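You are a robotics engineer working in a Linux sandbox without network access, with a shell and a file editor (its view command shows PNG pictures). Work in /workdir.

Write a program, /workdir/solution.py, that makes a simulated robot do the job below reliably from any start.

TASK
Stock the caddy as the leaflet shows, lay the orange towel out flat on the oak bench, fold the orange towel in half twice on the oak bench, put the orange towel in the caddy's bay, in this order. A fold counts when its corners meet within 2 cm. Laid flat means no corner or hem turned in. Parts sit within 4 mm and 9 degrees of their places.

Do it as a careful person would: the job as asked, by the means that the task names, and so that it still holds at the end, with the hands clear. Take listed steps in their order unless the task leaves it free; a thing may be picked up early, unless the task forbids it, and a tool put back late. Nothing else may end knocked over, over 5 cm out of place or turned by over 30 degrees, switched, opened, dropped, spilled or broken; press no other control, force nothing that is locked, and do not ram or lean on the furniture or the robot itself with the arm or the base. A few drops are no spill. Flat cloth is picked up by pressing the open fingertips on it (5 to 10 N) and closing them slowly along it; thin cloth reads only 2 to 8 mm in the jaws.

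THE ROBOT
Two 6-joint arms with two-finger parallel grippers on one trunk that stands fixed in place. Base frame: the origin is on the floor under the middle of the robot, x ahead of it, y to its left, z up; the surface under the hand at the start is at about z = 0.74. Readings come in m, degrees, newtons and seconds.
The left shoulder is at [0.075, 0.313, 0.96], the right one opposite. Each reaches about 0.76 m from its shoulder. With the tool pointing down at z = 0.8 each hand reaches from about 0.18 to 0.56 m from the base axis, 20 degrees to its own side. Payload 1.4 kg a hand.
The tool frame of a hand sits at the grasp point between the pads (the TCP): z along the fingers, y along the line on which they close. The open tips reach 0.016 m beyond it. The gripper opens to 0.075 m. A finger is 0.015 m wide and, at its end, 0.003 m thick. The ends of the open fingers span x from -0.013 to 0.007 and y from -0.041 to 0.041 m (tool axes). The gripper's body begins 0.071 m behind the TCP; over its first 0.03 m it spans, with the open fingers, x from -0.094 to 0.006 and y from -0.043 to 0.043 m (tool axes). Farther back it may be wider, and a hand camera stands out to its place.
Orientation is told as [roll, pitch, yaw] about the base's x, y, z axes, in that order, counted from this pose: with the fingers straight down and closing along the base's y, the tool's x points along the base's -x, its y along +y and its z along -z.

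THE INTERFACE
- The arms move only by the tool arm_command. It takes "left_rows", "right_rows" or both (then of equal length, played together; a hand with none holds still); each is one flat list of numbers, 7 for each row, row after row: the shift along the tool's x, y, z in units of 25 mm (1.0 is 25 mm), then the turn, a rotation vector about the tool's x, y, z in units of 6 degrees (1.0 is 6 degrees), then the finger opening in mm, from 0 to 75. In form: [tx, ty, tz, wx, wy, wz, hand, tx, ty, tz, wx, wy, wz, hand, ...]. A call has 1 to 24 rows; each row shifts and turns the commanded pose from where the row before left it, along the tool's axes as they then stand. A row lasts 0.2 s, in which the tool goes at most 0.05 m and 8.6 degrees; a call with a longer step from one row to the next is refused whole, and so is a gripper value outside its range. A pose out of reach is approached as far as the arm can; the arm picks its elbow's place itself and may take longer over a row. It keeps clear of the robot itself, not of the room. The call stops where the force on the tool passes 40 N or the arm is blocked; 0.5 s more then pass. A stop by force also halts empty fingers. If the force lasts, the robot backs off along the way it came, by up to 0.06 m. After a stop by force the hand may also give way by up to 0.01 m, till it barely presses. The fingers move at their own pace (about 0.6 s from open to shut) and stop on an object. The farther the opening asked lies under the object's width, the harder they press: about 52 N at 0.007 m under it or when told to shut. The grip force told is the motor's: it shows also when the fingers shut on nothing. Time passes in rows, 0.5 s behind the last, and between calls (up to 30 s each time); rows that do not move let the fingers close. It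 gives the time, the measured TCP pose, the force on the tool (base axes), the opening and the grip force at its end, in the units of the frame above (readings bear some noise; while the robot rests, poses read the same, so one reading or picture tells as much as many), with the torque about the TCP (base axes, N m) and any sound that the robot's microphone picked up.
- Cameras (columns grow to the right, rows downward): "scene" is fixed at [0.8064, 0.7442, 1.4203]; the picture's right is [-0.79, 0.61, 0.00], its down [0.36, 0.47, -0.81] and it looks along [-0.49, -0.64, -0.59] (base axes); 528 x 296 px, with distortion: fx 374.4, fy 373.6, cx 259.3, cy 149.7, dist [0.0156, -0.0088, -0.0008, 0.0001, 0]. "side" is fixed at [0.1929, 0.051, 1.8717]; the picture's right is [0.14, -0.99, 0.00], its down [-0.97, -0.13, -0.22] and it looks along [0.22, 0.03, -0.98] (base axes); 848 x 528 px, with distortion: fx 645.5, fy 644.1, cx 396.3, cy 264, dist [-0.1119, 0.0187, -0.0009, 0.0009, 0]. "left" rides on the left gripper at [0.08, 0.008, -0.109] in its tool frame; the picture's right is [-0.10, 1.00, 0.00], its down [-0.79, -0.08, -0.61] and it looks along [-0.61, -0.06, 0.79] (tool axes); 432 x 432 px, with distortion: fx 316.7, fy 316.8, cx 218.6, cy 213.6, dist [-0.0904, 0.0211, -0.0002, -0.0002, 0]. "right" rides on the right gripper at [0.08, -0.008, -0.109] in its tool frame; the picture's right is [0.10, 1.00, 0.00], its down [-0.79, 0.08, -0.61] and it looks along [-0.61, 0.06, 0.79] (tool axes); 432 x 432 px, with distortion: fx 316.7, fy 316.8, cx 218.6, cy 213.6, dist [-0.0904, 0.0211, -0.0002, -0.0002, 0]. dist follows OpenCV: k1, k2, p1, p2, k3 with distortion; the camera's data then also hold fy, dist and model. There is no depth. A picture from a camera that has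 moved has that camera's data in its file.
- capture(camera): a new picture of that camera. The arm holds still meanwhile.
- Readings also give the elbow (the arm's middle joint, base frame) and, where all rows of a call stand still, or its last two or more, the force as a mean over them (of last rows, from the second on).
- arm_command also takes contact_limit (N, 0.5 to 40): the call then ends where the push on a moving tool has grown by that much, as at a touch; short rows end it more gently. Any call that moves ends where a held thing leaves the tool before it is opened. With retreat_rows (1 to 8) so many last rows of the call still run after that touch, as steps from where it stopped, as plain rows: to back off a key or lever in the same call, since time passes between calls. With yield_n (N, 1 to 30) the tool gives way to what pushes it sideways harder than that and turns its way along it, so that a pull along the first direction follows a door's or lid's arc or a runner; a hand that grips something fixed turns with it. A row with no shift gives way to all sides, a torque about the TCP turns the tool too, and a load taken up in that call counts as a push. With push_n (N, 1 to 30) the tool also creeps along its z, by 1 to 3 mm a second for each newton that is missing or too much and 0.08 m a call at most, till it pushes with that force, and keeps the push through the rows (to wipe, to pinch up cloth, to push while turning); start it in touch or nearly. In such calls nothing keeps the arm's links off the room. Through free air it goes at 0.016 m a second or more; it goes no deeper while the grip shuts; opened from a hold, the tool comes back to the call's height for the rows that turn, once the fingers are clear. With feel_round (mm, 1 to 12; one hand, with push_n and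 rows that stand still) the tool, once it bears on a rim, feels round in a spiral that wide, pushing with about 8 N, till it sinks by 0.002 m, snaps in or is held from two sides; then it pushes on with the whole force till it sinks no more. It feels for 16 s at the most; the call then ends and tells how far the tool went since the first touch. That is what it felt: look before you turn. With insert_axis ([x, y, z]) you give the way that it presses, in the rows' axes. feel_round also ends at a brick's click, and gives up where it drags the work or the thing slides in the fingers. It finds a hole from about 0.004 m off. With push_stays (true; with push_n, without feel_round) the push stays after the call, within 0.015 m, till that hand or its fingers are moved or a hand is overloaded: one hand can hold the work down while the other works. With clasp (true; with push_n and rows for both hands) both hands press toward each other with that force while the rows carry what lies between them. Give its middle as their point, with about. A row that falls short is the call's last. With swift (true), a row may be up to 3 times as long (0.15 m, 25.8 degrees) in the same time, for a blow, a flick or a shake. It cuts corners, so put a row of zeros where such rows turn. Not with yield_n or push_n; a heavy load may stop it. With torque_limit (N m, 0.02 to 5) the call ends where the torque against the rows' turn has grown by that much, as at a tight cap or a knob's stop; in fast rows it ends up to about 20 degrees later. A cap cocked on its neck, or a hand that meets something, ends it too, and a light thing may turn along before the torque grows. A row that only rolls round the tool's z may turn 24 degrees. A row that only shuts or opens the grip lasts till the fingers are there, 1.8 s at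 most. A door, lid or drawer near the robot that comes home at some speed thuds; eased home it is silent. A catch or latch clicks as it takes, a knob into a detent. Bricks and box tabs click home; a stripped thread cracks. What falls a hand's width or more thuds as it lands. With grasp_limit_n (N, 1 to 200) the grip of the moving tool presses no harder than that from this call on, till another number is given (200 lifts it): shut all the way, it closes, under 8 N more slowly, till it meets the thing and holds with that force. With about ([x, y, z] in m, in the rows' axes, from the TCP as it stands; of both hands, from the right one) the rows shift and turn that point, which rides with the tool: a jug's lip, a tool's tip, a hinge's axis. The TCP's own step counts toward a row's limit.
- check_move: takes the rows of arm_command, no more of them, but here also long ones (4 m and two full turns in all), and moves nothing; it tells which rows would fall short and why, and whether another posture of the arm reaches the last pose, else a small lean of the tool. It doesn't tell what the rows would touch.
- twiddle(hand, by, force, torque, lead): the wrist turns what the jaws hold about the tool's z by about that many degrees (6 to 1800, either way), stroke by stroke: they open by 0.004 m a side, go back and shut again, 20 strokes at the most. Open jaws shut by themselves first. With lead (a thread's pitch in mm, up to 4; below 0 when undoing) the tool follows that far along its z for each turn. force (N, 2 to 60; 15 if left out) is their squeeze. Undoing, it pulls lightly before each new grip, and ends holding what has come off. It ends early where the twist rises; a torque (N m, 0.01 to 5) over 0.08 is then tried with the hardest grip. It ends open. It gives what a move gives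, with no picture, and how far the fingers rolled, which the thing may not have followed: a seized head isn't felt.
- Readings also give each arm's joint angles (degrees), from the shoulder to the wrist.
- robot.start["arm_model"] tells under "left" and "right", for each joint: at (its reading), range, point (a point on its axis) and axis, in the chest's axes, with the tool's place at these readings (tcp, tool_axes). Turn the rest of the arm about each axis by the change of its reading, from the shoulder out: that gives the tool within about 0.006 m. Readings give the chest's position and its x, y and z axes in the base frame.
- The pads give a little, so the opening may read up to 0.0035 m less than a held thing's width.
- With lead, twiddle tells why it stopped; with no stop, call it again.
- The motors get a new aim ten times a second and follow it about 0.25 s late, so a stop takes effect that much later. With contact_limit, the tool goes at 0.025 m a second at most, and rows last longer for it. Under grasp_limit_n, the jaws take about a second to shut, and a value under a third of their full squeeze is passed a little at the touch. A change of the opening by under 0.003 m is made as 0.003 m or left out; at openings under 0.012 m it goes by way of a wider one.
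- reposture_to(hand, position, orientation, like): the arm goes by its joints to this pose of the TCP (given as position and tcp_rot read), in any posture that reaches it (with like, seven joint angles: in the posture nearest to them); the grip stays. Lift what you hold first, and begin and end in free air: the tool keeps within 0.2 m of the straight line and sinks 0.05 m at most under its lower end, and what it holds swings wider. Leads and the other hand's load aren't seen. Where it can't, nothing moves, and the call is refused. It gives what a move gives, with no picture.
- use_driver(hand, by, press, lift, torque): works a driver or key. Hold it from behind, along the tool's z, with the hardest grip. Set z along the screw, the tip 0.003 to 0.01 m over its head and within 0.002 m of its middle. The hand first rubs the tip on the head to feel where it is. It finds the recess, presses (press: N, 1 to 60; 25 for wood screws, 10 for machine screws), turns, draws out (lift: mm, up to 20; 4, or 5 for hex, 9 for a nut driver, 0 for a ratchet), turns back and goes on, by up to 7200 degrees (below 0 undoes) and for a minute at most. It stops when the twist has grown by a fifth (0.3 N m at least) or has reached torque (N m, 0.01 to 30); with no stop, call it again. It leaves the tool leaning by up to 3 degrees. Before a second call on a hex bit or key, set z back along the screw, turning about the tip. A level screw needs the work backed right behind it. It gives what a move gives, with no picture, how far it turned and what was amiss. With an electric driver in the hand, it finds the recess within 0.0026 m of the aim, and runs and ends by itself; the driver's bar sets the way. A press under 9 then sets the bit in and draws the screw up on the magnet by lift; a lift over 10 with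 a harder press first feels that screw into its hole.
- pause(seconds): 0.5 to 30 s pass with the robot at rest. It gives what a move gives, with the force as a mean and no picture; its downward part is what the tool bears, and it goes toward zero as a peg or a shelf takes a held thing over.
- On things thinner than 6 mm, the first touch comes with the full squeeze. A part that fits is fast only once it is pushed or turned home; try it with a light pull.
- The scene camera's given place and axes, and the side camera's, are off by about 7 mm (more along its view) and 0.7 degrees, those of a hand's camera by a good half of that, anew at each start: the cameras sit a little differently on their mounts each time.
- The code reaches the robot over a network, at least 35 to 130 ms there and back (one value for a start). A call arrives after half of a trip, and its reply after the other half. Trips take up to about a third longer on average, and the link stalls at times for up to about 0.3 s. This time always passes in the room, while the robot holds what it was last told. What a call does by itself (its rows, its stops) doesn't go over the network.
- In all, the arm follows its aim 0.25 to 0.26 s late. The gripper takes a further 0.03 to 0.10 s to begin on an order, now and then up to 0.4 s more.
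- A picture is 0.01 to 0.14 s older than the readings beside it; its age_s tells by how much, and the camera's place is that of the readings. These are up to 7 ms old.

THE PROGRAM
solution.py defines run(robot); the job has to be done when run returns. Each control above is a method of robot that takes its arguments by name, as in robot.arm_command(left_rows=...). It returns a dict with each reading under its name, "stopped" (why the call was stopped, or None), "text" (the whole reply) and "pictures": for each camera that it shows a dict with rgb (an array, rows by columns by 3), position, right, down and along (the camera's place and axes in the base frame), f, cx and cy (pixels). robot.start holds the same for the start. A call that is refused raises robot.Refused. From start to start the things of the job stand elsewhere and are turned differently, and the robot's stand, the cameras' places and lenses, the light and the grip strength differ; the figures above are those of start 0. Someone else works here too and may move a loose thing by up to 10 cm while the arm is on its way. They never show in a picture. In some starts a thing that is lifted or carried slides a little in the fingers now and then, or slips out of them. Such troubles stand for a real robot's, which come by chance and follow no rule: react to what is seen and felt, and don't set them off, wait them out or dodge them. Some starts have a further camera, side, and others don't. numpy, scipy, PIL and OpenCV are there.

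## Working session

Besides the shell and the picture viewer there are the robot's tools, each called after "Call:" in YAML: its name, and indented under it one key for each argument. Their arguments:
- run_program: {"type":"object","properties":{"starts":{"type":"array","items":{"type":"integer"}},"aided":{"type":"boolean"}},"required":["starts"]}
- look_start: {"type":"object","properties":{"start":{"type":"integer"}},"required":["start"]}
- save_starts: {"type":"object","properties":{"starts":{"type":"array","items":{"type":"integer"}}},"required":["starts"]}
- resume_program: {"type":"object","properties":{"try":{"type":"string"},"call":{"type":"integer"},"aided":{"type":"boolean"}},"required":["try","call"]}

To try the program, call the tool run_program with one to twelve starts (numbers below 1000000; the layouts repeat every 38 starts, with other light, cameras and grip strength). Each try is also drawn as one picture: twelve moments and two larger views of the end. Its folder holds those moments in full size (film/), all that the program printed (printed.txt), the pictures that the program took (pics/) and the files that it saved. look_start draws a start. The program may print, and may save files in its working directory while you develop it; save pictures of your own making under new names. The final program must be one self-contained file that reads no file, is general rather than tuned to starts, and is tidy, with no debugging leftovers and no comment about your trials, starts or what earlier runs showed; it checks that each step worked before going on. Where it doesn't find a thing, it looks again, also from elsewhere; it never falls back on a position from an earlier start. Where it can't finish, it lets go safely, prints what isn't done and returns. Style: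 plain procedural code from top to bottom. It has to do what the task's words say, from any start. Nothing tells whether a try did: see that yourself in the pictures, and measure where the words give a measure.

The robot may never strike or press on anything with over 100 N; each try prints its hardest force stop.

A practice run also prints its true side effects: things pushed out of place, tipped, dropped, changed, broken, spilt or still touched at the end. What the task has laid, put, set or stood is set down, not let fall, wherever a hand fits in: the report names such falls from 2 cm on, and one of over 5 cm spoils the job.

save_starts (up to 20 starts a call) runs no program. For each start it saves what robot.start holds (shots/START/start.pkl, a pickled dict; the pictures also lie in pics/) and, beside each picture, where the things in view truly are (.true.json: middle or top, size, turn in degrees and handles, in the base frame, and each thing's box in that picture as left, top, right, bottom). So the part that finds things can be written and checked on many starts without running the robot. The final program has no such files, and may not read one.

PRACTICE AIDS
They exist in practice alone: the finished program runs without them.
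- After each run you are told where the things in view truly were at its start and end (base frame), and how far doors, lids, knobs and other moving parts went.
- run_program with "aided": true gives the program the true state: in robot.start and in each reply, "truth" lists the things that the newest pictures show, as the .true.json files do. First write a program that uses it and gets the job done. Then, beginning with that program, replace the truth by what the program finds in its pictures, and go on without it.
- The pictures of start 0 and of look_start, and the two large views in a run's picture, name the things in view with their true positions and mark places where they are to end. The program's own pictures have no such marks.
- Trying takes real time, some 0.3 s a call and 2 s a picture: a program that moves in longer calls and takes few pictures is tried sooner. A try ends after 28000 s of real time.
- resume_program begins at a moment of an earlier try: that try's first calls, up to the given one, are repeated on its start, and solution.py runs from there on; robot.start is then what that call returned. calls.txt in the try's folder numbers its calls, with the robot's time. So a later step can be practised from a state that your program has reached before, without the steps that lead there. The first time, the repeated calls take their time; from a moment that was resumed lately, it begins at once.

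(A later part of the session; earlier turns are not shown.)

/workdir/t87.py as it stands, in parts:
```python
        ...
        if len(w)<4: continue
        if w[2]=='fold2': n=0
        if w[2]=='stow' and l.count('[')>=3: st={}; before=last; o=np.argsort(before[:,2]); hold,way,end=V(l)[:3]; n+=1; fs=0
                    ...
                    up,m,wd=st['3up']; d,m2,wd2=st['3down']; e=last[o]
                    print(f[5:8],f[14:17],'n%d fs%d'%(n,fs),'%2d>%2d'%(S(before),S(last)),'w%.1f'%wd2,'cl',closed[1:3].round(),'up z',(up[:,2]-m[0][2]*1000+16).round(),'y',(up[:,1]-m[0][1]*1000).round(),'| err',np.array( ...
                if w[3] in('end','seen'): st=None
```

Call:
run_program:
  starts: [304,342,316,354,317,355,322,360,326,311,318,356]
  aided: true

```text
start 304: the program ran to its end; ended at 1206 s after 758 calls; force stops 1, the hardest at 40 N; side effects: none; picture: runs/044_start304/film.png
truly, at the start (base frame, m): grey cleaning caddy middle [0.407, -0.29, 0.754], turned -10.0 degrees; blue screen spray middle [0.515, 0.417, 0.808], turned -93.0 degrees; red air blower middle [0.44, 0.419, 0.808], turned -93.0 degrees; white swab tube middle [0.446, 0.347, 0.787], turned -93.0 degrees; yellow key brush middle [0.605, 0.29, 0.794], turned 172.0 degrees; green gel tub middle [0.345, 0.425, 0.772], turned -93.0 degrees; purple lube bottle middle [0.318, 0.354, 0.786], turned -93.0 degrees; pink keycap puller middle [0.381, 0.351, 0.798], turned -93.0 degrees; orange towel middle [0.464, 0.112, 0.758], its own corners [[0.428, 0.151, 0.743], [0.353, 0.051, 0.75], [0.599, 0.05, 0.743], [0.55, 0.24, 0.744]], 38% lying open; oak bench top [0.607, 0.03, 0.74], turned -90.0 degrees; caddy's bay top [0.396, -0.347, 0.746],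 turned -10.0 degrees; beige supplies tray middle [0.418, 0.387, 0.746], turned -93.0 degrees
truly, at the end (base frame, m): grey cleaning caddy middle [0.407, -0.29, 0.754], turned -10.0 degrees; blue screen spray middle [0.515, 0.417, 0.808], turned -93.0 degrees; red air blower middle [0.44, 0.419, 0.808], turned -93.0 degrees; white swab tube middle [0.446, 0.347, 0.787], turned -93.0 degrees; yellow key brush middle [0.605, 0.29, 0.794], turned 172.0 degrees; green gel tub middle [0.345, 0.425, 0.772], turned -93.0 degrees; purple lube bottle middle [0.318, 0.354, 0.786], turned -93.0 degrees; pink keycap puller middle [0.381, 0.351, 0.798], turned -93.0 degrees; orange towel middle [0.414, 0.015, 0.753], its own corners [[0.476, -0.071, 0.743], [0.484, -0.067, 0.752], [0.483, -0.057, 0.761], [0.457, -0.069, 0.762]], 27% lying open; oak bench top [0.607, 0.03, 0.74], turned -90.0 degrees; caddy's bay top [0.396, -0.347, 0.746], turned -10.0 degrees; beige supplies tray middle [0.418, 0.387, 0.746], turned -93.0 degrees; caddy leaflet middle [0.763, 0.069, 0.873], turned -91.0 degrees

start 342: the program ran to its end; ended at 887 s after 526 calls; force stops 0; side effects: none; picture: runs/044_start342/film.png
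truly, at the start (base frame, m): grey cleaning caddy middle [0.407, -0.29, 0.754], turned -10.0 degrees; blue screen spray middle [0.515, 0.417, 0.808], turned -93.0 degrees; red air blower middle [0.44, 0.419, 0.808], turned -93.0 degrees; white swab tube middle [0.446, 0.347, 0.787], turned -93.0 degrees; yellow key brush middle [0.605, 0.29, 0.794], turned 172.0 degrees; green gel tub middle [0.345, 0.425, 0.772], turned -93.0 degrees; purple lube bottle middle [0.318, 0.354, 0.786], turned -93.0 degrees; pink keycap puller middle [0.381, 0.351, 0.798], turned -93.0 degrees; orange towel middle [0.464, 0.112, 0.758], its own corners [[0.428, 0.151, 0.743], [0.353, 0.051, 0.75], [0.599, 0.05, 0.743], [0.55, 0.24, 0.744]], 38% lying open; oak bench top [0.607, 0.03, 0.74], turned -90.0 degrees; caddy's bay top [0.396, -0.347, 0.746], turned -10.0 degrees; beige supplies tray middle [0.418, 0.387, 0.746], turned -93.0 degrees; caddy leaflet middle [0.763, 0.069, 0.873], turned -91.0 degrees
truly, at the end (base frame, m): grey cleaning caddy middle [0.407, -0.29, 0.754], turned -10.0 degrees; blue screen spray middle [0.515, 0.417, 0.808], turned -93.0 degrees; red air blower middle [0.44, 0.419, 0.808], turned -93.0 degrees; white swab tube middle [0.446, 0.347, 0.787], turned -93.0 degrees; yellow key brush middle [0.605, 0.29, 0.794], turned 172.0 degrees; green gel tub middle [0.345, 0.425, 0.772], turned -93.0 degrees; purple lube bottle middle [0.318, 0.354, 0.786], turned -93.0 degrees; pink keycap puller middle [0.381, 0.351, 0.798], turned -93.0 degrees; orange towel middle [0.373, 0.081, 0.747], its own corners [[0.358, 0.241, 0.743], [0.307, -0.062, 0.743], [0.284, -0.065, 0.76], [0.321, 0.221, 0.759]], 48% lying open; oak bench top [0.607, 0.03, 0.74],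 turned -90.0 degrees; caddy's bay top [0.396, -0.347, 0.746], turned -10.0 degrees; beige supplies tray middle [0.418, 0.387, 0.746], turned -93.0 degrees; light tiles lead middle [0.442, -0.637, 1.012]; light tiles plug middle [0.5, -0.623, 1.0], turned -180.0 degrees

start 316: the program ran to its end; ended at 912 s after 551 calls; force stops 0; side effects: none; picture: runs/044_start316/film.png
truly, at the start (base frame, m): grey cleaning caddy middle [0.472, -0.315, 0.754], turned -90.0 degrees; blue screen spray middle [0.529, 0.396, 0.808], turned -103.0 degrees; red air blower middle [0.456, 0.411, 0.808], turned -103.0 degrees; white swab tube middle [0.449, 0.339, 0.787], turned -103.0 degrees; yellow key brush middle [0.64, 0.346, 0.794], turned 19.0 degrees; green gel tub middle [0.363, 0.432, 0.772], turned -103.0 degrees; purple lube bottle middle [0.325, 0.367, 0.786], turned -103.0 degrees; pink keycap puller middle [0.386, 0.353, 0.798], turned -103.0 degrees; orange towel middle [0.451, 0.13, 0.756], its own corners [[0.409, 0.166, 0.743], [0.388, 0.025, 0.747], [0.578, 0.088, 0.743], [0.524, 0.277, 0.76]], 44% lying open; oak bench top [0.658, 0.03, 0.74], turned -90.0 degrees; caddy's bay top [0.413, -0.316, 0.746], turned -90.0 degrees; beige supplies tray middle [0.429, 0.382, 0.746], turned -103.0 degrees
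truly, at the end (base frame, m): grey cleaning caddy middle [0.472, -0.315, 0.754], turned -90.0 degrees; blue screen spray middle [0.529, 0.396, 0.808], turned -103.0 degrees; red air blower middle [0.456, 0.411, 0.808], turned -103.0 degrees; white swab tube middle [0.449, 0.339, 0.787], turned -103.0 degrees; yellow key brush middle [0.64, 0.346, 0.794], turned 19.0 degrees; green gel tub middle [0.363, 0.432, 0.772], turned -103.0 degrees; purple lube bottle middle [0.325, 0.367, 0.786], turned -103.0 degrees; pink keycap puller middle [0.386, 0.353, 0.798], turned -103.0 degrees; orange towel middle [0.372, 0.047, 0.749], its own corners [[0.508, 0.061, 0.743], [0.313, -0.132, 0.746], [0.508, 0.037, 0.748], [0.286, 0.249, 0.747]], 47% lying open; oak bench top [0.658, 0.03, 0.74], turned -90.0 degrees; caddy's bay top [0.413, -0.316, 0.746], turned -90.0 degrees; beige supplies tray middle [0.429, 0.382, 0.746], turned -103.0 degrees; light tiles lead middle [0.492, -0.637, 1.012]; light tiles plug middle [0.55, -0.623, 1.0], turned -180.0 degrees

start 354: the program ran to its end; ended at 1110 s after 732 calls; force stops 12, the hardest at 40 N; side effects: none; picture: runs/044_start354/film.png
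truly, at the start (base frame, m): grey cleaning caddy middle [0.472, -0.315, 0.754], turned -90.0 degrees; blue screen spray middle [0.529, 0.396, 0.808], turned -103.0 degrees; red air blower middle [0.456, 0.411, 0.808], turned -103.0 degrees; white swab tube middle [0.449, 0.339, 0.787], turned -103.0 degrees; yellow key brush middle [0.64, 0.346, 0.794], turned 19.0 degrees; green gel tub middle [0.363, 0.432, 0.772], turned -103.0 degrees; purple lube bottle middle [0.325, 0.367, 0.786], turned -103.0 degrees; pink keycap puller middle [0.386, 0.353, 0.798], turned -103.0 degrees; orange towel middle [0.451, 0.13, 0.756], its own corners [[0.409, 0.166, 0.743], [0.388, 0.025, 0.747], [0.578, 0.088, 0.743], [0.524, 0.277, 0.76]], 44% lying open; oak bench top [0.658, 0.03, 0.74], turned -90.0 degrees; caddy's bay top [0.413, -0.316, 0.746], turned -90.0 degrees; beige supplies tray middle [0.429, 0.382, 0.746], turned -103.0 degrees
truly, at the end (base frame, m): grey cleaning caddy middle [0.472, -0.315, 0.754], turned -90.0 degrees; blue screen spray middle [0.529, 0.396, 0.808], turned -103.0 degrees; red air blower middle [0.456, 0.411, 0.808], turned -103.0 degrees; white swab tube middle [0.449, 0.339, 0.787], turned -103.0 degrees; yellow key brush middle [0.64, 0.346, 0.794], turned 19.0 degrees; green gel tub middle [0.363, 0.432, 0.772], turned -103.0 degrees; purple lube bottle middle [0.325, 0.367, 0.786], turned -103.0 degrees; pink keycap puller middle [0.386, 0.353, 0.798], turned -103.0 degrees; orange towel middle [0.392, -0.015, 0.753], its own corners [[0.307, -0.058, 0.763], [0.316, -0.084, 0.743], [0.344, -0.098, 0.743], [0.332, -0.102, 0.751]], 27% lying open; oak bench top [0.658, 0.03, 0.74], turned -90.0 degrees; caddy's bay top [0.413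, -0.316, 0.746], turned -90.0 degrees; beige supplies tray middle [0.429, 0.382, 0.746], turned -103.0 degrees; light tiles lead middle [0.492, -0.637, 1.012]; light tiles plug middle [0.55, -0.623, 1.0], turned -180.0 degrees

start 317: the program ran to its end; ended at 964 s after 589 calls; force stops 0; side effects: none; picture: runs/044_start317/film.png
truly, at the start (base frame, m): grey cleaning caddy middle [0.524, -0.368, 0.754], turned 75.0 degrees; blue screen spray middle [0.416, 0.432, 0.808], turned -85.0 degrees; red air blower middle [0.342, 0.424, 0.808], turned -85.0 degrees; white swab tube middle [0.358, 0.353, 0.787], turned -85.0 degrees; yellow key brush middle [0.537, 0.329, 0.794], turned 179.0 degrees; green gel tub middle [0.247, 0.415, 0.772], turned -85.0 degrees; purple lube bottle middle [0.231, 0.341, 0.786], turned -85.0 degrees; pink keycap puller middle [0.294, 0.347, 0.798], turned -85.0 degrees; orange towel middle [0.349, 0.116, 0.758], its own corners [[0.309, 0.154, 0.743], [0.274, 0.02, 0.748], [0.475, 0.081, 0.743], [0.393, 0.263, 0.744]], 39% lying open; oak bench top [0.557, 0.03, 0.74], turned -90.0 degrees; caddy's bay top [0.58, -0.384, 0.746], turned 75.0 degrees; beige supplies tray middle [0.325, 0.388, 0.746], turned -85.0 degrees; caddy leaflet middle [0.711, 0.065, 0.873], turned -105.0 degrees
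truly, at the end (base frame, m): grey cleaning caddy middle [0.524, -0.368, 0.754], turned 75.0 degrees; blue screen spray middle [0.416, 0.432, 0.808], turned -85.0 degrees; red air blower middle [0.342, 0.424, 0.808], turned -85.0 degrees; white swab tube middle [0.358, 0.353, 0.787], turned -85.0 degrees; yellow key brush middle [0.537, 0.329, 0.794], turned 179.0 degrees; green gel tub middle [0.247, 0.415, 0.772], turned -85.0 degrees; purple lube bottle middle [0.231, 0.341, 0.786], turned -85.0 degrees; pink keycap puller middle [0.294, 0.347, 0.798], turned -85.0 degrees; orange towel middle [0.284, 0.072, 0.747], its own corners [[0.22, -0.082, 0.743], [0.191, -0.082, 0.758], [0.218, 0.226, 0.753], [0.217, 0.234, 0.745]], 53% lying open; oak bench top [0.557, 0.03, 0.74], turned -90.0 degrees; caddy's bay top [0.58, -0.384, 0.746], turned 75.0 degrees; beige supplies tray middle [0.325, 0.388, 0.746], turned -85.0 degrees; light tiles lead middle [0.392, -0.637, 1.012]; light tiles plug middle [0.45, -0.623, 1.0], turned -180.0 degrees

start 355: the program ran to its end; ended at 1021 s after 659 calls; force stops 7, the hardest at 46 N; side effects: none; picture: runs/044_start355/film.png
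truly, at the start (base frame, m): grey cleaning caddy middle [0.524, -0.368, 0.754], turned 75.0 degrees; blue screen spray middle [0.416, 0.432, 0.808], turned -85.0 degrees; red air blower middle [0.342, 0.424, 0.808], turned -85.0 degrees; white swab tube middle [0.358, 0.353, 0.787], turned -85.0 degrees; yellow key brush middle [0.537, 0.329, 0.794], turned 179.0 degrees; green gel tub middle [0.247, 0.415, 0.772], turned -85.0 degrees; purple lube bottle middle [0.231, 0.341, 0.786], turned -85.0 degrees; pink keycap puller middle [0.294, 0.347, 0.798], turned -85.0 degrees; orange towel middle [0.349, 0.116, 0.758], its own corners [[0.309, 0.154, 0.743], [0.274, 0.02, 0.748], [0.475, 0.081, 0.743], [0.393, 0.263, 0.744]], 39% lying open; oak bench top [0.557, 0.03, 0.74], turned -90.0 degrees; caddy's bay top [0.58, -0.384, 0.746], turned 75.0 degrees; beige supplies tray middle [0.325, 0.388, 0.746], turned -85.0 degrees; caddy leaflet middle [0.711, 0.065, 0.873], turned -105.0 degrees
truly, at the end (base frame, m): grey cleaning caddy middle [0.524, -0.368, 0.754], turned 75.0 degrees; blue screen spray middle [0.416, 0.432, 0.808], turned -85.0 degrees; red air blower middle [0.342, 0.424, 0.808], turned -85.0 degrees; white swab tube middle [0.358, 0.353, 0.787], turned -85.0 degrees; yellow key brush middle [0.537, 0.329, 0.794], turned 179.0 degrees; green gel tub middle [0.247, 0.415, 0.772], turned -85.0 degrees; purple lube bottle middle [0.231, 0.341, 0.786], turned -85.0 degrees; pink keycap puller middle [0.294, 0.347, 0.798], turned -85.0 degrees; orange towel middle [0.272, -0.088, 0.754], its own corners [[0.172, -0.072, 0.759], [0.187, -0.089, 0.743], [0.172, -0.106, 0.743], [0.164, -0.093, 0.743]], 26% lying open; oak bench top [0.557, 0.03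, 0.74], turned -90.0 degrees; caddy's bay top [0.58, -0.384, 0.746], turned 75.0 degrees; beige supplies tray middle [0.325, 0.388, 0.746], turned -85.0 degrees; light tiles lead middle [0.392, -0.637, 1.012]; light tiles plug middle [0.45, -0.623, 1.0], turned -180.0 degrees

start 322: the program ran to its end; ended at 932 s after 533 calls; force stops 0; side effects: none; picture: runs/044_start322/film.png
truly, at the start (base frame, m): grey cleaning caddy middle [0.511, -0.36, 0.754], turned 14.0 degrees; blue screen spray middle [0.533, 0.421, 0.808], turned -79.0 degrees; red air blower middle [0.46, 0.404, 0.808], turned -79.0 degrees; white swab tube middle [0.484, 0.335, 0.787], turned -79.0 degrees; yellow key brush middle [0.569, 0.294, 0.794], turned 179.0 degrees; green gel tub middle [0.367, 0.385, 0.772], turned -79.0 degrees; purple lube bottle middle [0.358, 0.31, 0.786], turned -79.0 degrees; pink keycap puller middle [0.42, 0.323, 0.798], turned -79.0 degrees; orange towel middle [0.476, 0.091, 0.755], its own corners [[0.436, 0.134, 0.743], [0.39, 0.0, 0.743], [0.594, 0.056, 0.743], [0.55, 0.248, 0.745]], 46% lying open; oak bench top [0.658, 0.03, 0.74], turned -90.0 degrees; caddy's bay top [0.525, -0.417, 0.746], turned 14.0 degrees; beige supplies tray middle [0.447, 0.367, 0.746], turned -79.0 degrees
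truly, at the end (base frame, m): grey cleaning caddy middle [0.511, -0.36, 0.754], turned 14.0 degrees; blue screen spray middle [0.533, 0.421, 0.808], turned -79.0 degrees; red air blower middle [0.46, 0.404, 0.808], turned -79.0 degrees; white swab tube middle [0.484, 0.335, 0.787], turned -79.0 degrees; yellow key brush middle [0.569, 0.294, 0.794], turned 179.0 degrees; green gel tub middle [0.367, 0.385, 0.772], turned -79.0 degrees; purple lube bottle middle [0.358, 0.31, 0.786], turned -79.0 degrees; pink keycap puller middle [0.42, 0.323, 0.798], turned -79.0 degrees; orange towel middle [0.432, 0.067, 0.744], its own corners [[0.548, 0.223, 0.743], [0.526, -0.082, 0.743], [0.275, -0.077, 0.743], [0.285, 0.227, 0.748]], 92% lying open; oak bench top [0.658, 0.03, 0.74], turned -90.0 degrees; caddy's bay top [0.525, -0.417, 0.746], turned 14.0 degrees; beige supplies tray middle [0.447, 0.367, 0.746], turned -79.0 degrees; light tiles lead middle [0.492, -0.637, 1.012]; light tiles plug middle [0.55, -0.623, 1.0], turned -180.0 degrees

start 360: the program ran to its end; ended at 1160 s after 732 calls; force stops 1, the hardest at 40 N; side effects: none; picture: runs/044_start360/film.png
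truly, at the start (base frame, m): grey cleaning caddy middle [0.511, -0.36, 0.754], turned 14.0 degrees; blue screen spray middle [0.533, 0.421, 0.808], turned -79.0 degrees; red air blower middle [0.46, 0.404, 0.808], turned -79.0 degrees; white swab tube middle [0.484, 0.335, 0.787], turned -79.0 degrees; yellow key brush middle [0.569, 0.294, 0.794], turned 179.0 degrees; green gel tub middle [0.367, 0.385, 0.772], turned -79.0 degrees; purple lube bottle middle [0.358, 0.31, 0.786], turned -79.0 degrees; pink keycap puller middle [0.42, 0.323, 0.798], turned -79.0 degrees; orange towel middle [0.476, 0.091, 0.755], its own corners [[0.436, 0.134, 0.743], [0.39, 0.0, 0.743], [0.594, 0.056, 0.743], [0.55, 0.248, 0.745]], 46% lying open; oak bench top [0.658, 0.03, 0.74], turned -90.0 degrees; caddy's bay top [0.525, -0.417, 0.746], turned 14.0 degrees; beige supplies tray middle [0.447, 0.367, 0.746], turned -79.0 degrees
truly, at the end (base frame, m): grey cleaning caddy middle [0.511, -0.36, 0.754], turned 14.0 degrees; blue screen spray middle [0.533, 0.421, 0.808], turned -79.0 degrees; red air blower middle [0.46, 0.404, 0.808], turned -79.0 degrees; white swab tube middle [0.484, 0.335, 0.787], turned -79.0 degrees; yellow key brush middle [0.569, 0.294, 0.794], turned 179.0 degrees; green gel tub middle [0.367, 0.385, 0.772], turned -79.0 degrees; purple lube bottle middle [0.358, 0.31, 0.786], turned -79.0 degrees; pink keycap puller middle [0.42, 0.323, 0.798], turned -79.0 degrees; orange towel middle [0.406, 0.004, 0.751], its own corners [[0.475, -0.061, 0.763], [0.487, -0.059, 0.743], [0.501, -0.041, 0.745], [0.5, -0.053, 0.755]], 28% lying open; oak bench top [0.658, 0.03, 0.74], turned -90.0 degrees; caddy's bay top [0.525, -0.417, 0.746], turned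 14.0 degrees; beige supplies tray middle [0.447, 0.367, 0.746], turned -79.0 degrees; caddy leaflet middle [0.841, -0.057, 0.873], turned -76.0 degrees

start 326: the program ran to its end; ended at 888 s after 533 calls; force stops 0; side effects: none; picture: runs/044_start326/film.png
truly, at the start (base frame, m): grey cleaning caddy middle [0.439, -0.261, 0.754], turned -1.0 degrees; blue screen spray middle [0.54, 0.373, 0.808], turned -96.0 degrees; red air blower middle [0.466, 0.378, 0.808], turned -96.0 degrees; white swab tube middle [0.468, 0.306, 0.787], turned -96.0 degrees; yellow key brush middle [0.602, 0.348, 0.794], turned 121.0 degrees; green gel tub middle [0.371, 0.388, 0.772], turned -96.0 degrees; purple lube bottle middle [0.341, 0.319, 0.786], turned -96.0 degrees; pink keycap puller middle [0.403, 0.312, 0.798], turned -96.0 degrees; orange towel middle [0.514, 0.112, 0.758], its own corners [[0.478, 0.151, 0.743], [0.403, 0.051, 0.75], [0.649, 0.05, 0.743], [0.6, 0.24, 0.744]], 38% lying open; oak bench top [0.658, 0.03, 0.74], turned -90.0 degrees; caddy's bay top [0.438, -0.32, 0.746], turned -1.0 degrees; beige supplies tray middle [0.442, 0.346, 0.746], turned -96.0 degrees
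truly, at the end (base frame, m): grey cleaning caddy middle [0.439, -0.261, 0.754], turned -1.0 degrees; blue screen spray middle [0.54, 0.373, 0.808], turned -96.0 degrees; red air blower middle [0.465, 0.379, 0.808], turned -96.0 degrees; white swab tube middle [0.468, 0.306, 0.787], turned -96.0 degrees; yellow key brush middle [0.602, 0.348, 0.794], turned 121.0 degrees; green gel tub middle [0.371, 0.389, 0.772], turned -96.0 degrees; purple lube bottle middle [0.34, 0.32, 0.786], turned -96.0 degrees; pink keycap puller middle [0.403, 0.313, 0.798], turned -96.0 degrees; orange towel middle [0.446, 0.094, 0.743], its own corners [[0.574, -0.08, 0.745], [0.617, 0.236, 0.743], [0.326, 0.255, 0.743], [0.27, -0.04, 0.748]], 96% lying open; oak bench top [0.658, 0.03, 0.74], turned -90.0 degrees; caddy's bay top [0.438, -0.32, 0.746], turned -1.0 degrees; beige supplies tray middle [0.442, 0.347, 0.746], turned -96.0 degrees; light tiles lead middle [0.492, -0.637, 1.012]; light tiles plug middle [0.55, -0.623, 1.0], turned -180.0 degrees

start 311: the program ran to its end; ended at 1157 s after 714 calls; force stops 9, the hardest at 40 N; side effects: none; picture: runs/044_start311/film.png
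truly, at the start (base frame, m): grey cleaning caddy middle [0.446, -0.377, 0.754], turned 63.0 degrees; blue screen spray middle [0.479, 0.391, 0.808], turned -87.0 degrees; red air blower middle [0.404, 0.384, 0.808], turned -87.0 degrees; white swab tube middle [0.418, 0.313, 0.787], turned -87.0 degrees; yellow key brush middle [0.624, 0.342, 0.794], turned -171.0 degrees; green gel tub middle [0.31, 0.379, 0.772], turned -87.0 degrees; purple lube bottle middle [0.291, 0.306, 0.786], turned -87.0 degrees; pink keycap puller middle [0.354, 0.309, 0.798], turned -87.0 degrees; orange towel middle [0.422, 0.105, 0.758], its own corners [[0.39, 0.152, 0.743], [0.33, 0.024, 0.748], [0.541, 0.048, 0.743], [0.48, 0.243, 0.743]], 40% lying open; oak bench top [0.607, 0.03, 0.74], turned -90.0 degrees; caddy's bay top [0.498, -0.404, 0.746], turned 63.0 degrees; beige supplies tray middle [0.386, 0.349, 0.746], turned -87.0 degrees
truly, at the end (base frame, m): grey cleaning caddy middle [0.446, -0.377, 0.754], turned 63.0 degrees; blue screen spray middle [0.479, 0.391, 0.808], turned -87.0 degrees; red air blower middle [0.404, 0.384, 0.808], turned -87.0 degrees; white swab tube middle [0.418, 0.313, 0.787], turned -87.0 degrees; yellow key brush middle [0.624, 0.342, 0.794], turned -171.0 degrees; green gel tub middle [0.31, 0.379, 0.772], turned -87.0 degrees; purple lube bottle middle [0.291, 0.306, 0.786], turned -87.0 degrees; pink keycap puller middle [0.354, 0.309, 0.798], turned -87.0 degrees; orange towel middle [0.388, -0.01, 0.755], its own corners [[0.308, -0.052, 0.761], [0.295, -0.032, 0.743], [0.296, -0.05, 0.745], [0.301, -0.052, 0.755]], 26% lying open; oak bench top [0.607, 0.03, 0.74], turned -90.0 degrees; caddy's bay top [0.498, -0.404, 0.746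], turned 63.0 degrees; beige supplies tray middle [0.386, 0.349, 0.746], turned -87.0 degrees; caddy leaflet middle [0.738, 0.072, 0.873], turned -93.0 degrees

start 318: the program ran to its end; ended at 884 s after 533 calls; force stops 0; side effects: none; picture: runs/044_start318/film.png
truly, at the start (base frame, m): grey cleaning caddy middle [0.444, -0.334, 0.754], turned -20.0 degrees; blue screen spray middle [0.51, 0.384, 0.808], turned -94.0 degrees; red air blower middle [0.435, 0.388, 0.808], turned -94.0 degrees; white swab tube middle [0.44, 0.315, 0.787], turned -94.0 degrees; yellow key brush middle [0.632, 0.297, 0.794], turned 87.0 degrees; green gel tub middle [0.341, 0.394, 0.772], turned -94.0 degrees; purple lube bottle middle [0.313, 0.324, 0.786], turned -94.0 degrees; pink keycap puller middle [0.375, 0.32, 0.798], turned -94.0 degrees; orange towel middle [0.405, 0.091, 0.758], its own corners [[0.374, 0.134, 0.743], [0.31, 0.012, 0.748], [0.522, 0.036, 0.743], [0.462, 0.229, 0.743]], 39% lying open; oak bench top [0.607, 0.03, 0.74], turned -90.0 degrees; caddy's bay top [0.424, -0.389, 0.746], turned -20.0 degrees; beige supplies tray middle [0.413, 0.355, 0.746], turned -94.0 degrees
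truly, at the end (base frame, m): grey cleaning caddy middle [0.444, -0.334, 0.754], turned -20.0 degrees; blue screen spray middle [0.51, 0.384, 0.808], turned -94.0 degrees; red air blower middle [0.435, 0.388, 0.808], turned -94.0 degrees; white swab tube middle [0.44, 0.315, 0.787], turned -94.0 degrees; yellow key brush middle [0.632, 0.297, 0.794], turned 87.0 degrees; green gel tub middle [0.341, 0.394, 0.772], turned -94.0 degrees; purple lube bottle middle [0.313, 0.324, 0.786], turned -94.0 degrees; pink keycap puller middle [0.375, 0.32, 0.798], turned -94.0 degrees; orange towel middle [0.44, 0.064, 0.743], its own corners [[0.276, -0.092, 0.743], [0.289, 0.223, 0.745], [0.601, 0.217, 0.743], [0.563, -0.067, 0.743]], 100% lying open; oak bench top [0.607, 0.03, 0.74], turned -90.0 degrees; caddy's bay top [0.424, -0.389, 0.746], turned -20.0 degrees; beige supplies tray middle [0.413, 0.355, 0.746], turned -94.0 degrees; light tiles lead middle [0.442, -0.637, 1.012]; light tiles plug middle [0.5, -0.623, 1.0], turned -180.0 degrees

start 356: the program ran to its end; ended at 929 s after 580 calls; force stops 0; side effects: none; picture: runs/044_start356/film.png
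truly, at the start (base frame, m): grey cleaning caddy middle [0.444, -0.334, 0.754], turned -20.0 degrees; blue screen spray middle [0.51, 0.384, 0.808], turned -94.0 degrees; red air blower middle [0.435, 0.388, 0.808], turned -94.0 degrees; white swab tube middle [0.44, 0.315, 0.787], turned -94.0 degrees; yellow key brush middle [0.632, 0.297, 0.794], turned 87.0 degrees; green gel tub middle [0.341, 0.394, 0.772], turned -94.0 degrees; purple lube bottle middle [0.313, 0.324, 0.786], turned -94.0 degrees; pink keycap puller middle [0.375, 0.32, 0.798], turned -94.0 degrees; orange towel middle [0.405, 0.091, 0.758], its own corners [[0.374, 0.134, 0.743], [0.31, 0.012, 0.748], [0.522, 0.036, 0.743], [0.462, 0.229, 0.743]], 39% lying open; oak bench top [0.607, 0.03, 0.74], turned -90.0 degrees; caddy's bay top [0.424, -0.389, 0.746], turned -20.0 degrees; beige supplies tray middle [0.413, 0.355, 0.746], turned -94.0 degrees
truly, at the end (base frame, m): grey cleaning caddy middle [0.444, -0.334, 0.754], turned -20.0 degrees; blue screen spray middle [0.51, 0.384, 0.808], turned -94.0 degrees; red air blower middle [0.435, 0.388, 0.808], turned -94.0 degrees; white swab tube middle [0.44, 0.315, 0.787], turned -94.0 degrees; yellow key brush middle [0.632, 0.297, 0.794], turned 87.0 degrees; green gel tub middle [0.341, 0.394, 0.772], turned -94.0 degrees; purple lube bottle middle [0.313, 0.324, 0.786], turned -94.0 degrees; pink keycap puller middle [0.375, 0.32, 0.798], turned -94.0 degrees; orange towel middle [0.401, 0.045, 0.744], its own corners [[0.544, 0.214, 0.744], [0.56, -0.097, 0.744], [0.268, -0.122, 0.743], [0.285, 0.189, 0.743]], 91% lying open; oak bench top [0.607, 0.03, 0.74], turned -90.0 degrees; caddy's bay top [0.424, -0.389, 0.746], turned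 -20.0 degrees; beige supplies tray middle [0.413, 0.355, 0.746], turned -94.0 degrees; light tiles lead middle [0.442, -0.637, 1.012]; light tiles plug middle [0.5, -0.623, 1.0], turned -180.0 degrees
```

```bash
cd /workdir; grep -h "END real" runs/044_start*/log.txt; python t56.py 044 | cut -c1-330; python t79.py 044 | tail -30; python t86.py 044
```

```text
1206 #89 END real 3927 cpu 58
1157 #92 END real 3992 cpu 59
911 #73 END real 2889 cpu 63
963 #68 END real 3160 cpu 63
884 #65 END real 2690 cpu 62
932 #62 END real 2907 cpu 47
887 #85 END real 2685 cpu 63
886 #63 END real 2677 cpu 62
1110 #98 END real 3674 cpu 56
1020 #89 END real 3040 cpu 55
929 #67 END real 2966 cpu 57
1159 #92 END real 3667 cpu 55
304 0 0.38 x 0.42 0.73 0.76 0.8 0.99 @545 F1(7,16) s[8,16] F2(20) p[99.0] END(38) 0.25 p[99.0] END(38) 0.27 p[24.0] END(26) 0.27 p[17.4] END(27) 0.26 p[22.7] END(26) 0.27 p[23.7] END(27) 0.27 p[23.8] END(28) 0.27 p[23.9]
311 7 0.4 x 0.44 0.84 1.0 @326 F1(11,14) s[13,17] F2(26) p[99.0] x S(22) p[13.7] END(29) 0.28 p[27.3] END(25) 0.27 p[17.5] END(25) 0.28 p[99.0] END(20) 0.26 p[21.3] END(26) 0.26 p[99.0] END(30) 0.26 p[29.7] x S(30) p[99.0] END(27) 0.27 p[99.0] END(23) 0.26 p[26.0]
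316 12 0.44 x 0.47 0.76 0.96 1.0 @425 F1(13,24) s[19,25] F2(52) p[99.0] 0.29 DO 0.46 OS 0.6 x 0.57
317 13 0.39 0.91 0.89 0.93 @333 x F1(268,288) 0.92 0.93 0.96 0.98 x 0.96 0.97 @860 F1(8,29) s[31,22]
318 14 0.39 x 0.43 0.87 0.88 0.94 0.98 @498 F1(12,48) s[12,48] 0.52 OS 0.55 0.6
322 18 0.46 0.96 x 0.96 0.98 x 0.98 1.0 @521 F1(9,22) s[26,30] 0.52 OS th x x 0.88 x
326 22 0.38 0.47 0.63 0.99 0.99 @432 F1(7,23) s[11,27] F2(17) p[11.7] way x S(17) p[11.0] way x S(17) p[11.3] way x S(17) p[11.3] way x S(17) p[11.3] 0.28 DO 0.47 OS
342 0 0.38 0.89 0.96 0.95 x 0.91 0.93 0.95 0.94 0.95 @775 F1(23,42)
354 12 0.44 0.9 0.99 @251 F1(7,12) s[10,15] F2(22) p[26.9] END(29) 0.27 p[33.3] END(37) 0.27 p[37.0] END(43) 0.28 p[42.5] END(50) 0.27 p[99.0] x S(44) p[42.2] END(46) 0.28 p[44.4] END(43) 0.27 p[46.7] END(46) 0.27 p[47.6] END(50) 0.28 p[51.6] END(49) 0.28 p[99.0] END(54) 0.27 p[99.0]
355 13 0.39 0.96 x 0.92 x 0.89 0.96 x 0.98 @465 F1(12,25) s[13,15] F2(17) p[17.4] x S(18) p[19.8] x S(21) p[21.1] END(35) 0.27 p[36.7] x S(36) p[33.4] x S(38) p[31.8] x S(38) p[31.6] x S(34) p[99.0]
356 14 0.39 0.9 0.94 x 0.96 1.0 @394 F1(11,22) 0.52 OS x 0.86 x 0.86 0.92 x 0.91
360 18 0.46 0.92 x 0.9 0.98 1.0 @417 F1(4,10) s[7,13] F2(15) p[20.1] END(23) 0.26 p[19.9] END(24) 0.27 p[20.2] END(23) 0.27 p[17.6] END(27) 0.27 p[19.1] END(30) 0.28 p[21.6] END(30) 0.27 p[22.9] END(36) 0.26 p[28.3] END(32) 0.28 p[23.0]
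044_start304 R a -4 l  5  L a 15 l  2 z [23.0, 9.0] near314 far317 w [2.9 2.9] m   x278
044_start311 R a 11 l  2  L a 14 l  4 z [11.0, 16.0] near314 far312 w [5.  2.7] m   x253
044_start316 R a  5 l 11  L a 24 l  1 z [26.0, 9.0] near317 far316 w [2.8 4. ] m   x271
044_start317 R a  0 l-28  L a  8 l  0 z [18.0, 13.0] near316 far309 w [2.7 4.5] m   x217
044_start318 R a 11 l  2  L a 28 l-39 z [11.0, 5.0] near318 far305 w [3.3 5.6] m   x289
044_start322 R a  9 l  0  L a 21 l -1 z [13.0, 16.0] near317 far311 w [4.2 3.4] m   x274
044_start326 R a  6 l -4  L a 23 l -4 z [26.0, 18.0] near313 far315 w [3.  4.4] m   x277
044_start342 R a  6 l-22  L a 24 l-33 z [20.0, 19.0] near313 far310 w [4.3 2.7] m   x307
044_start354 R a -3 l  6  L a  7 l 10 z [10.0, 10.0] near314 far317 w [2.7 2.7] m   x276
044_start355 R a  8 l  8  L a 25 l -1 z [21.0, 29.0] near305 far302 w [4.4 2.6] m   x209
044_start356 R a  3 l 10  L a 14 l-17 z [24.0, 5.0] near312 far314 w [4.  2.9] m   x269
044_start360 R a  3 l  2  L a  8 l -6 z [9.0, 9.0] near316 far313 w [3.7 4.8] m   x281
044 [ 4.6 -0.4 18.  -7.1] [ 5.2 12.2  7.2 14.7]
044 304 l x282 tilt 12>11 lean 12 S 20 x [0 0 8 2] y [ -1   1 -18   0] moved [-1. -2.]
044 311 l x259 tilt 6>5 lean 12 S 26 x [-1  1 13  5] y [  6  -6 -16  -6] moved [-11.   4.]
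044 316 l x289 tilt 12>10 lean 12 S 52 x [ 20 -20  14  -8] y [-17  17  -2  14] moved [11.  6.]
044 326 l x271 tilt 6>6 lean 11 S 17 x [ -2   2 -10  -2] y [ 8 -8 -2 -2] moved [-7.  4.]
044 354 l x286 tilt 12>11 lean 11 S 22 x [-4  4  2 -8] y [  0   0 -11   9] moved [ 0. -1.]
044 355 l x213 tilt -12>-12 lean 12 S 17 x [-4  4 -2  0] y [  6  -6 -10   4] moved [-4. -1.]
044 360 l x278 tilt 12>11 lean 11 S 15 x [-2  2  0  2] y [  1  -1 -10   5] moved [-7. 13.]
[[ -2.3   2.3  -0.3  -1.1]
 [  3.   -3.  -10.2   3. ]] [[1.2 1.2 5.9 4.1]
 [3.8 3.8 5.2 4. ]]
```

```bash
cd /workdir && sed -e "s/if w\[2\]=='fold2': n=0/if w[2]=='fold2': n=0\n        if w[2]=='VARIANT': var=w[3]/" -e "s/print(f\[5:8\],/print(var,/" -e "s/'b',-(before\[o,1\]-before\[:,1\].mean()).round())/'b',((before[o]-before.mean(0))@way).round(),way[:2],'yaw',hold[3].round(),end[3].round())/" t87.py > t89.py; python t89.py 044; python t87.py 043 042 041 | cut -c1-250
```

```text
A 304 n1 fs1 20>38 w13.0 cl [6. 1.] up z [-8.  8. 58. 48.] y [-34. -37.   5.  27.] | err [2. 2. 1.] down a [33. 39. 17. -1.] z [-3.  8. 69. 57.] | end a [34. 49. 68. 45.] s [-75. -74. -58. -67.] b [-4. -3.  8. -1.] [ 0.98 -0.18] yaw -6.0 80.0
B 304 n2 fs0 38>38 w13.3 cl [5. 8.] up z [-4. 12. 21. 48.] y [-79. -70. -60. -59.] | err [3. 3. 3.] down a [21. 38. 41.  8.] z [-3. 18. 33. 63.] | end a [40. 59. 71. 45.] s [-82. -72. -59. -69.] b [-15.  -0.  19.  -4.] [ 0.98 -0.18] yaw 76.0 80.0
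C 304 n3 fs0 38>26 w12.2 cl [8. 3.] up z [-10.  22.  24.  40.] y [-71. -50. -62. -61.] | err [ 9.  2. -1.] down a [36. 26. 34. -6.] z [-3. 28. 28. 58.] | end a [41. 58. 53. 35.] s [-72. -55. -67. -67.] b [-14.  18.   5.  -9.] [ 0.98 -0.18] yaw 81.0 80.0
A 304 n4 fs0 26>27 w13.0 cl [7. 3.] up z [-3. 28. 27. 39.] y [-73. -60. -51. -60.] | err [ 2.  0. -0.] down a [ 40.  29.  21. -14.] z [17. 48. 47. 59.] | end a [59. 69. 67. 45.] s [-66. -60. -47. -63.] b [ -6.   6.  11. -12.] [ 0.98 -0.18] yaw 78.0 80.0
B 304 n5 fs0 27>26 w15.5 cl [2. 3.] up z [ 5. 21. 30. 37.] y [-69. -59. -53. -64.] | err [5. 5. 3.] down a [41. 45. 31.  2.] z [15. 34. 45. 50.] | end a [56. 65. 62. 40.] s [-61. -55. -47. -60.] b [ -1.   9.   7. -15.] [ 0.98 -0.18] yaw 82.0 80.0
C 304 n6 fs0 26>27 w13.3 cl [2. 5.] up z [-3. 21. 29. 34.] y [-70. -62. -59. -65.] | err [ 5.  0. -1.] down a [41. 44. 38.  9.] z [-3. 16. 33. 45.] | end a [46. 55. 54. 29.] s [-64. -66. -57. -68.] b [  0.   9.   6. -16.] [ 0.98 -0.18] yaw 83.0 80.0
A 304 n7 fs0 27>28 w13.0 cl [2. 4.] up z [ 8. 32. 33. 40.] y [-69. -60. -55. -63.] | err [ 2.  1. -0.] down a [ 29.  28.  18. -17.] z [29. 52. 53. 61.] | end a [67. 74. 72. 48.] s [-67. -62. -52. -69.] b [  0.   9.   8. -17.] [ 0.98 -0.18] yaw 80.0 80.0
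B 311 n2 fs1 22>29 w12.7 cl [ 5. -3.] up z [ 3.  8. 21. 38.] y [-57. -45. -44. -21.] | err [-0. -0.  3.] down a [38. 44. 45. 23.] z [ 2. 21. 31. 50.] | end a [32. 47. 56. 35.] s [-86. -79. -69. -77.] b [-8.  0.  7.  1.] [-0.46 -0.89] yaw -4.0 -27.0
C 311 n3 fs0 29>25 w12.0 cl [17. -2.] up z [-1. 11. 21. 53.] y [13. 16.  3. 53.] | err [1. 2. 1.] down a [34. 29. 32. -1.] z [-2. 14. 20. 66.] | end a [40. 55. 57. 43.] s [-82. -74. -64. -77.] b [-11.   5.  13.  -7.] [-0.46 -0.89] yaw -36.0 -27.0
A 311 n4 fs1 25>25 w11.8 cl [ 7. -4.] up z [ 3. 15. 21. 54.] y [-2. -2. -5. 27.] | err [ 0. -0.  1.] down a [33. 33. 33.  9.] z [14. 31. 37. 73.] | end a [46. 64. 64. 55.] s [-78. -66. -61. -69.] b [-9.  6.  9. -6.] [-0.46 -0.89] yaw -32.0 -27.0
B 311 n5 fs1 25>20 w12.7 cl [10. -3.] up z [10. 16. 28. 57.] y [ 7. -0. -1. 24.] | err [1. 1. 1.] down a [36. 31. 31.  7.] z [12. 22. 36. 67.] | end a [44. 59. 56. 52.] s [-70. -57. -57. -62.] b [-11.   7.   7.  -2.] [-0.46 -0.89] yaw -33.0 -27.0
C 311 n6 fs1 20>26 w13.2 cl [ 8. -2.] up z [ 4. 16. 28. 36.] y [ -2. -10.  -6.  11.] | err [-4.  2.  5.] down a [30. 30. 32. 23.] z [ 3. 16. 29. 37.] | end a [53. 72. 65. 63.] s [-76. -58. -55. -58.] b [-9.  7.  3. -1.] [-0.46 -0.89] yaw -27.0 -27.0
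A 311 n7 fs1 26>30 w12.5 cl [ 4. -4.] up z [ 8. 19. 34. 46.] y [ 0.  4.  7. 12.] | err [0. 1. 1.] down a [36. 25. 19. 14.] z [23. 36. 51. 61.] | end a [57. 72. 64. 62.] s [-76. -50. -50. -51.] b [-10.   9.   2.  -0.] [-0.46 -0.89] yaw -31.0 -27.0
B 311 n9 fs1 30>27 w12.7 cl [ 9. -2.] up z [18. 28. 36. 62.] y [ 0. -3. 11. 25.] | err [-2.  2.  1.] down a [49. 37. 22. 10.] z [18. 36. 47. 68.] | end a [58. 75. 70. 66.] s [-78. -62. -55. -51.] b [-11.  10.   3.  -1.] [-0.46 -0.89] yaw -35.0 -27.0
C 311 n10 fs1 27>23 w13.2 cl [ 8. -3.] up z [ 0. 10. 19. 29.] y [ -8. -15. -10.  -4.] | err [1. 1. 2.] down a [27. 29. 27. 23.] z [-3.  7. 18. 29.] | end a [36. 52. 51. 48.] s [-62. -52. -47. -41.] b [-9.  8.  3. -1.] [-0.46 -0.89] yaw -26.0 -27.0
A 354 n1 fs2 22>29 w12.3 cl [18.  2.] up z [ 4. 23. 29. 37.] y [-49. -36. -43.  37.] | err [0. 1. 2.] down a [ 53.  38.  45. -15.] z [29. 45. 51. 63.] | end a [77. 79. 82. 56.] s [-70. -64. -70. -82.] b [ -0.  -0.  10. -10.] [-0. -1.] yaw 1.0 -0.0
B 354 n2 fs1 29>37 w12.5 cl [ 9. -3.] up z [ 8. 26. 33. 37.] y [-36. -27. -34.  29.] | err [-0.  3.  1.] down a [ 40.  28.  35. -17.] z [19. 35. 44. 55.] | end a [59. 66. 65. 35.] s [-64. -60. -66. -80.] b [  4.   6.   8. -18.] [-0. -1.] yaw 1.0 -0.0
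C 354 n3 fs1 37>43 w12.3 cl [ 2. -3.] up z [ 5. 15. 31. 32.] y [-41. -41. -44.  24.] | err [0. 2. 0.] down a [33. 40. 46.  5.] z [-2. 13. 26. 45.] | end a [53. 67. 64. 30.] s [-68. -60. -68. -84.] b [  3.  10.   9. -21.] [-0. -1.] yaw 2.0 -0.0
A 354 n4 fs1 43>50 w13.2 cl [ 7. -4.] up z [ 4. 14. 27. 33.] y [-39. -41. -45.  27.] | err [1. 1. 1.] down a [ 39.  42.  47. -11.] z [20. 31. 44. 54.] | end a [61. 76. 75. 38.] s [-71. -53. -66. -86.] b [ -0.  14.  10. -24.] [-0. -1.] yaw -3.0 -0.0
B 354 n6 fs1 44>46 w13.0 cl [11. -3.] up z [ 1.  6. 24. 33.] y [-33. -37. -41.  35.] | err [0. 1. 2.] down a [41. 43. 48. -3.] z [11. 20. 39. 50.] | end a [68. 85. 83. 47.] s [-72. -61. -70. -87.] b [ -4.  14.  12. -24.] [-0. -1.] yaw -5.0 -0.0
C 354 n7 fs1 46>43 w13.3 cl [ 3. -3.] up z [ 5. 15. 28. 34.] y [-35. -38. -42.  35.] | err [ 1. -1. -1.] down a [34. 38. 46.  4.] z [-2. 13. 25. 46.] | end a [42. 56. 60. 24.] s [-57. -60. -69. -90.] b [ -3.  14.  12. -24.] [-0. -1.] yaw -2.0 -0.0
A 354 n8 fs1 43>46 w13.0 cl [10.  0.] up z [ 9. 10. 21. 37.] y [-36. -38. -43.  30.] | err [ 2. -0. -0.] down a [ 36.  38.  44. -12.] z [29. 29. 38. 58.] | end a [63. 82. 83. 43.] s [-84. -68. -77. -94.] b [ -3.  10.  15. -22.] [-0. -1.] yaw 1.0 -0.0
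B 354 n9 fs1 46>50 w12.5 cl [12. -4.] up z [ 6. 16. 29. 30.] y [-31. -28. -33.  45.] | err [1. 2. 0.] down a [ 39.  32.  40. -17.] z [12. 22. 38. 49.] | end a [49. 67. 68. 25.] s [-74. -59. -67. -87.] b [ -5.  14.  15. -25.] [-0. -1.] yaw -5.0 -0.0
C 354 n10 fs1 50>49 w13.4 cl [ 4. -4.] up z [ 8. 19. 29. 28.] y [-36. -36. -39.  34.] | err [-1.  1. -0.] down a [32. 34. 43. -4.] z [ 2. 13. 25. 45.] | end a [41. 60. 61. 19.] s [-76. -59. -67. -86.] b [ -3.  15.  16. -27.] [-0. -1.] yaw -1.0 -0.0
A 354 n11 fs1 49>54 w13.0 cl [-1. -4.] up z [ 5. 10. 22. 24.] y [-34. -29. -37.  42.] | err [0. 1. 2.] down a [ 37.  31.  40. -24.] z [25. 30. 42. 51.] | end a [56. 70. 74. 30.] s [-77. -49. -61. -86.] b [ -4.  15.  16. -26.] [-0. -1.] yaw -3.0 -0.0
B 355 n3 fs2 21>35 w11.7 cl [10. -1.] up z [-12.  10.   7.  28.] y [-19. -27. -21.  57.] | err [ 1. -1.  0.] down a [27. 43. 42.  2.] z [-3. 15. 14. 48.] | end a [26. 50. 48. 17.] s [-96. -85. -96. -96.] b [ -7.   8.   9. -10.] [-0.26 -0.97] yaw -13.0 -15.0
A 360 n1 fs1 15>23 w12.6 cl [18.  1.] up z [-9. 17. 25. 33.] y [-46. -30. -36.  48.] | err [2. 1. 2.] down a [ 46.  35.  39. -32.] z [-3. 33. 40. 57.] | end a [53. 56. 59. 36.] s [-76. -72. -77. -80.] b [-1.  1. -3.  3.] [0.97 0.24] yaw -1.0 104.0
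B 360 n2 fs0 23>24 w12.9 cl [2. 2.] up z [-4. 15. 29. 41.] y [-36. -46. -47. -67.] | err [4. 3. 6.] down a [ 43.  33.  38. -13.] z [10. 30. 41. 53.] | end a [67. 66. 71. 46.] s [-59. -55. -58. -61.] b [  2.   5.   8. -15.] [0.97 0.24] yaw 98.0 104.0
C 360 n3 fs0 24>23 w12.4 cl [-4.  3.] up z [-1. 13. 29. 42.] y [-40. -44. -44. -67.] | err [ 5. -1.  0.] down a [ 34.  28.  35. -19.] z [ 3. 21. 30. 66.] | end a [47. 55. 54. 32.] s [-64. -64. -68. -68.] b [  5.   4.   8. -16.] [0.97 0.24] yaw 108.0 104.0
A 360 n4 fs0 23>27 w13.0 cl [-4.  1.] up z [-5. 10. 26. 36.] y [-41. -39. -43. -70.] | err [ 2. -0. -0.] down a [ 33.  38.  37. -36.] z [12. 29. 46. 58.] | end a [53. 70. 67. 44.] s [-70. -61. -66. -68.] b [  0.   8.   6. -15.] [0.97 0.24] yaw 107.0 104.0
B 360 n5 fs0 27>30 w11.8 cl [-7.  0.] up z [ 2.  4. 28. 38.] y [-58. -44. -50. -64.] | err [3. 0. 1.] down a [31. 29. 30. -9.] z [11. 16. 38. 49.] | end a [53. 72. 66. 42.] s [-67. -59. -65. -66.] b [ -5.  12.   8. -15.] [0.97 0.24] yaw 103.0 104.0
C 360 n6 fs0 30>30 w12.4 cl [-8.  2.] up z [ 0.  6. 23. 37.] y [-45. -33. -40. -70.] | err [ 6. -2. -0.] down a [30. 39. 42. -7.] z [-3.  7. 24. 60.] | end a [28. 48. 46. 19.] s [-73. -66. -73. -73.] b [ -5.  13.   8. -16.] [0.97 0.24] yaw 101.0 104.0
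A 360 n7 fs0 30>36 w12.9 cl [-4. -1.] up z [-0. 15. 30. 34.] y [-50. -34. -44. -71.] | err [ 2.  0. -0.] down a [ 33.  35.  35. -27.] z [14. 34. 48. 65.] | end a [51. 72. 72. 47.] s [-71. -41. -58. -64.] b [ -7.  13.  10. -16.] [0.97 0.24] yaw 96.0 104.0
B 360 n8 fs0 36>32 w12.7 cl [-3.  2.] up z [-2.  8. 25. 41.] y [-41. -43. -48. -71.] | err [3. 1. 4.] down a [48. 23. 36. -9.] z [-3. 21. 40. 56.] | end a [56. 73. 70. 43.] s [-72. -58. -69. -71.] b [ -9.  11.  12. -14.] [0.97 0.24] yaw 100.0 104.0
043 266 n1 fs1 12>35 w11.8 cl [19.  2.] up z [ 8. 18. 38. 55.] y [-33. -42. -22.  29.] | err [ -7. -17.  12.] down a [ 34.  39.  27. -23.] z [50. 57. 67. 95.] | end a [70. 80. 66. 46.] s [-75. -79. -79. -89.] b [-5.  2.  7. -4.]
043 269 n1 fs1 18>20 w13.3 cl [ 6. -4.] up z [ 2. 10.  7. 33.] y [-34. -40. -38.  22.] | err [6. 6. 0.] down a [48. 41. 32. -5.] z [10. 46. 47. 60.] | end a [53. 63. 56. 49.] s [-57. -66. -75. -77.] b [ 0.  5.  3. -9.]
043 271 n1 fs1 16>50 w11.6 cl [12.  1.] up z [ 1.  8. 45. 35.] y [-36. -47. -21.  -7.] | err [ 10. -18.   9.] down a [43. 48. 21.  8.] z [32. 37. 79. 70.] | end a [69. 67. 66. 37.] s [ -73.  -99.  -94. -114.] b [-5.  1.  9. -4.]
043 273 n2 fs0 19>15 w12.3 cl [24. -3.] up z [-27.   8.  15.  53.] y [-53. -41. -47.  15.] | err [ 3. -0.  5.] down a [ 47.  42.  47. -28.] z [ 3. 39. 45. 81.] | end a [56. 65. 71. 55.] s [-77. -75. -76. -76.] b [-10.   2.  10.  -2.]
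043 292 n1 fs0 14>27 w11.5 cl [29.  2.] up z [ 5. 20. 33. 42.] y [-40. -41. -31.   5.] | err [ 2. -2. 10.] down a [37. 39. 29.  2.] z [33. 55. 71. 78.] | end a [55. 74. 66. 51.] s [-68. -71. -74. -86.] b [-4. -1.  8. -4.]
042 230 n3 fs1 14>17 w14.5 cl [ 0. -2.] up z [ 3.  8. 29. 43.] y [-43. -46. -36. -21.] | err [ 2. -3.  2.] down a [42. 48. 34. 22.] z [30. 35. 63. 69.] | end a [51. 65. 59. 54.] s [-86. -79. -70. -78.] b [-4.  2.  6. -4.]
042 232 n3 fs1 15>20 w11.2 cl [ 9. -4.] up z [ 0. 20. 28. 52.] y [-30. -44. -41.  -7.] | err [ -1. -13.   6.] down a [ 18.  23.  14. -26.] z [20. 54. 64. 85.] | end a [60. 73. 67. 55.] s [-78. -83. -89. -92.] b [-8.  6.  6. -4.]
042 237 n3 fs1 16>13 w12.9 cl [ 8. -5.] up z [ 6. 11. 19. 41.] y [-24. -14. -10.  18.] | err [  5. -12.  -2.] down a [41. 30. 30.  1.] z [20. 39. 50. 73.] | end a [48. 57. 60. 47.] s [-90. -83. -88. -88.] b [-2.  7.  4. -9.]
042 239 n2 fs1 29>35 w11.9 cl [ 8. -4.] up z [-0.  6. 10. 52.] y [-29.  -6. -31.   6.] | err [ -9. -10.  10.] down a [11. -1. 23.  5.] z [24. 39. 40. 73.] | end a [61. 54. 56. 35.] s [-74. -81. -89. -99.] b [ 5. -4.  8. -8.]
042 249 n3 fs2 18>24 w13.2 cl [11. -1.] up z [19. 30. 34. 50.] y [-40. -41. -32.  22.] | err [ 6. -9.  3.] down a [ 41.  41.  34. -16.] z [41. 57. 62. 82.] | end a [60. 74. 63. 55.] s [-85. -77. -84. -91.] b [-1.  5.  4. -8.]
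042 249 n3 fs1 18>16 w13.5 cl [ 4. -2.] up z [ 4. 16. 24. 48.] y [-25. -24. -23.   3.] | err [  3. -11.   1.] down a [31. 28. 27.  0.] z [28. 45. 54. 80.] | end a [46. 59. 58. 51.] s [-85. -75. -74. -75.] b [-8.  5.  4. -0.]
042 256 n1 fs1 17>37 w29.6 cl [ 6. -3.] up z [-137.    8.   17.   14.] y [-70. -34. -32.  38.] | err [27. 21.  7.] down a [30. 45. 50. 31.] z [44. 30. 21. 41.] | end a [30. 51. 56. 37.] s [-130. -123. -103. -107.] b [-4.  4.  8. -8.]
042 256 n1 fs0 14>32 w12.2 cl [23. -4.] up z [ 6.  7. 33. 51.] y [-49. -50. -46.  21.] | err [3. 6. 5.] down a [55. 55. 40.  9.] z [34. 40. 69. 77.] | end a [75. 89. 71. 59.] s [-65. -62. -78. -74.] b [-2.  5.  5. -7.]
```

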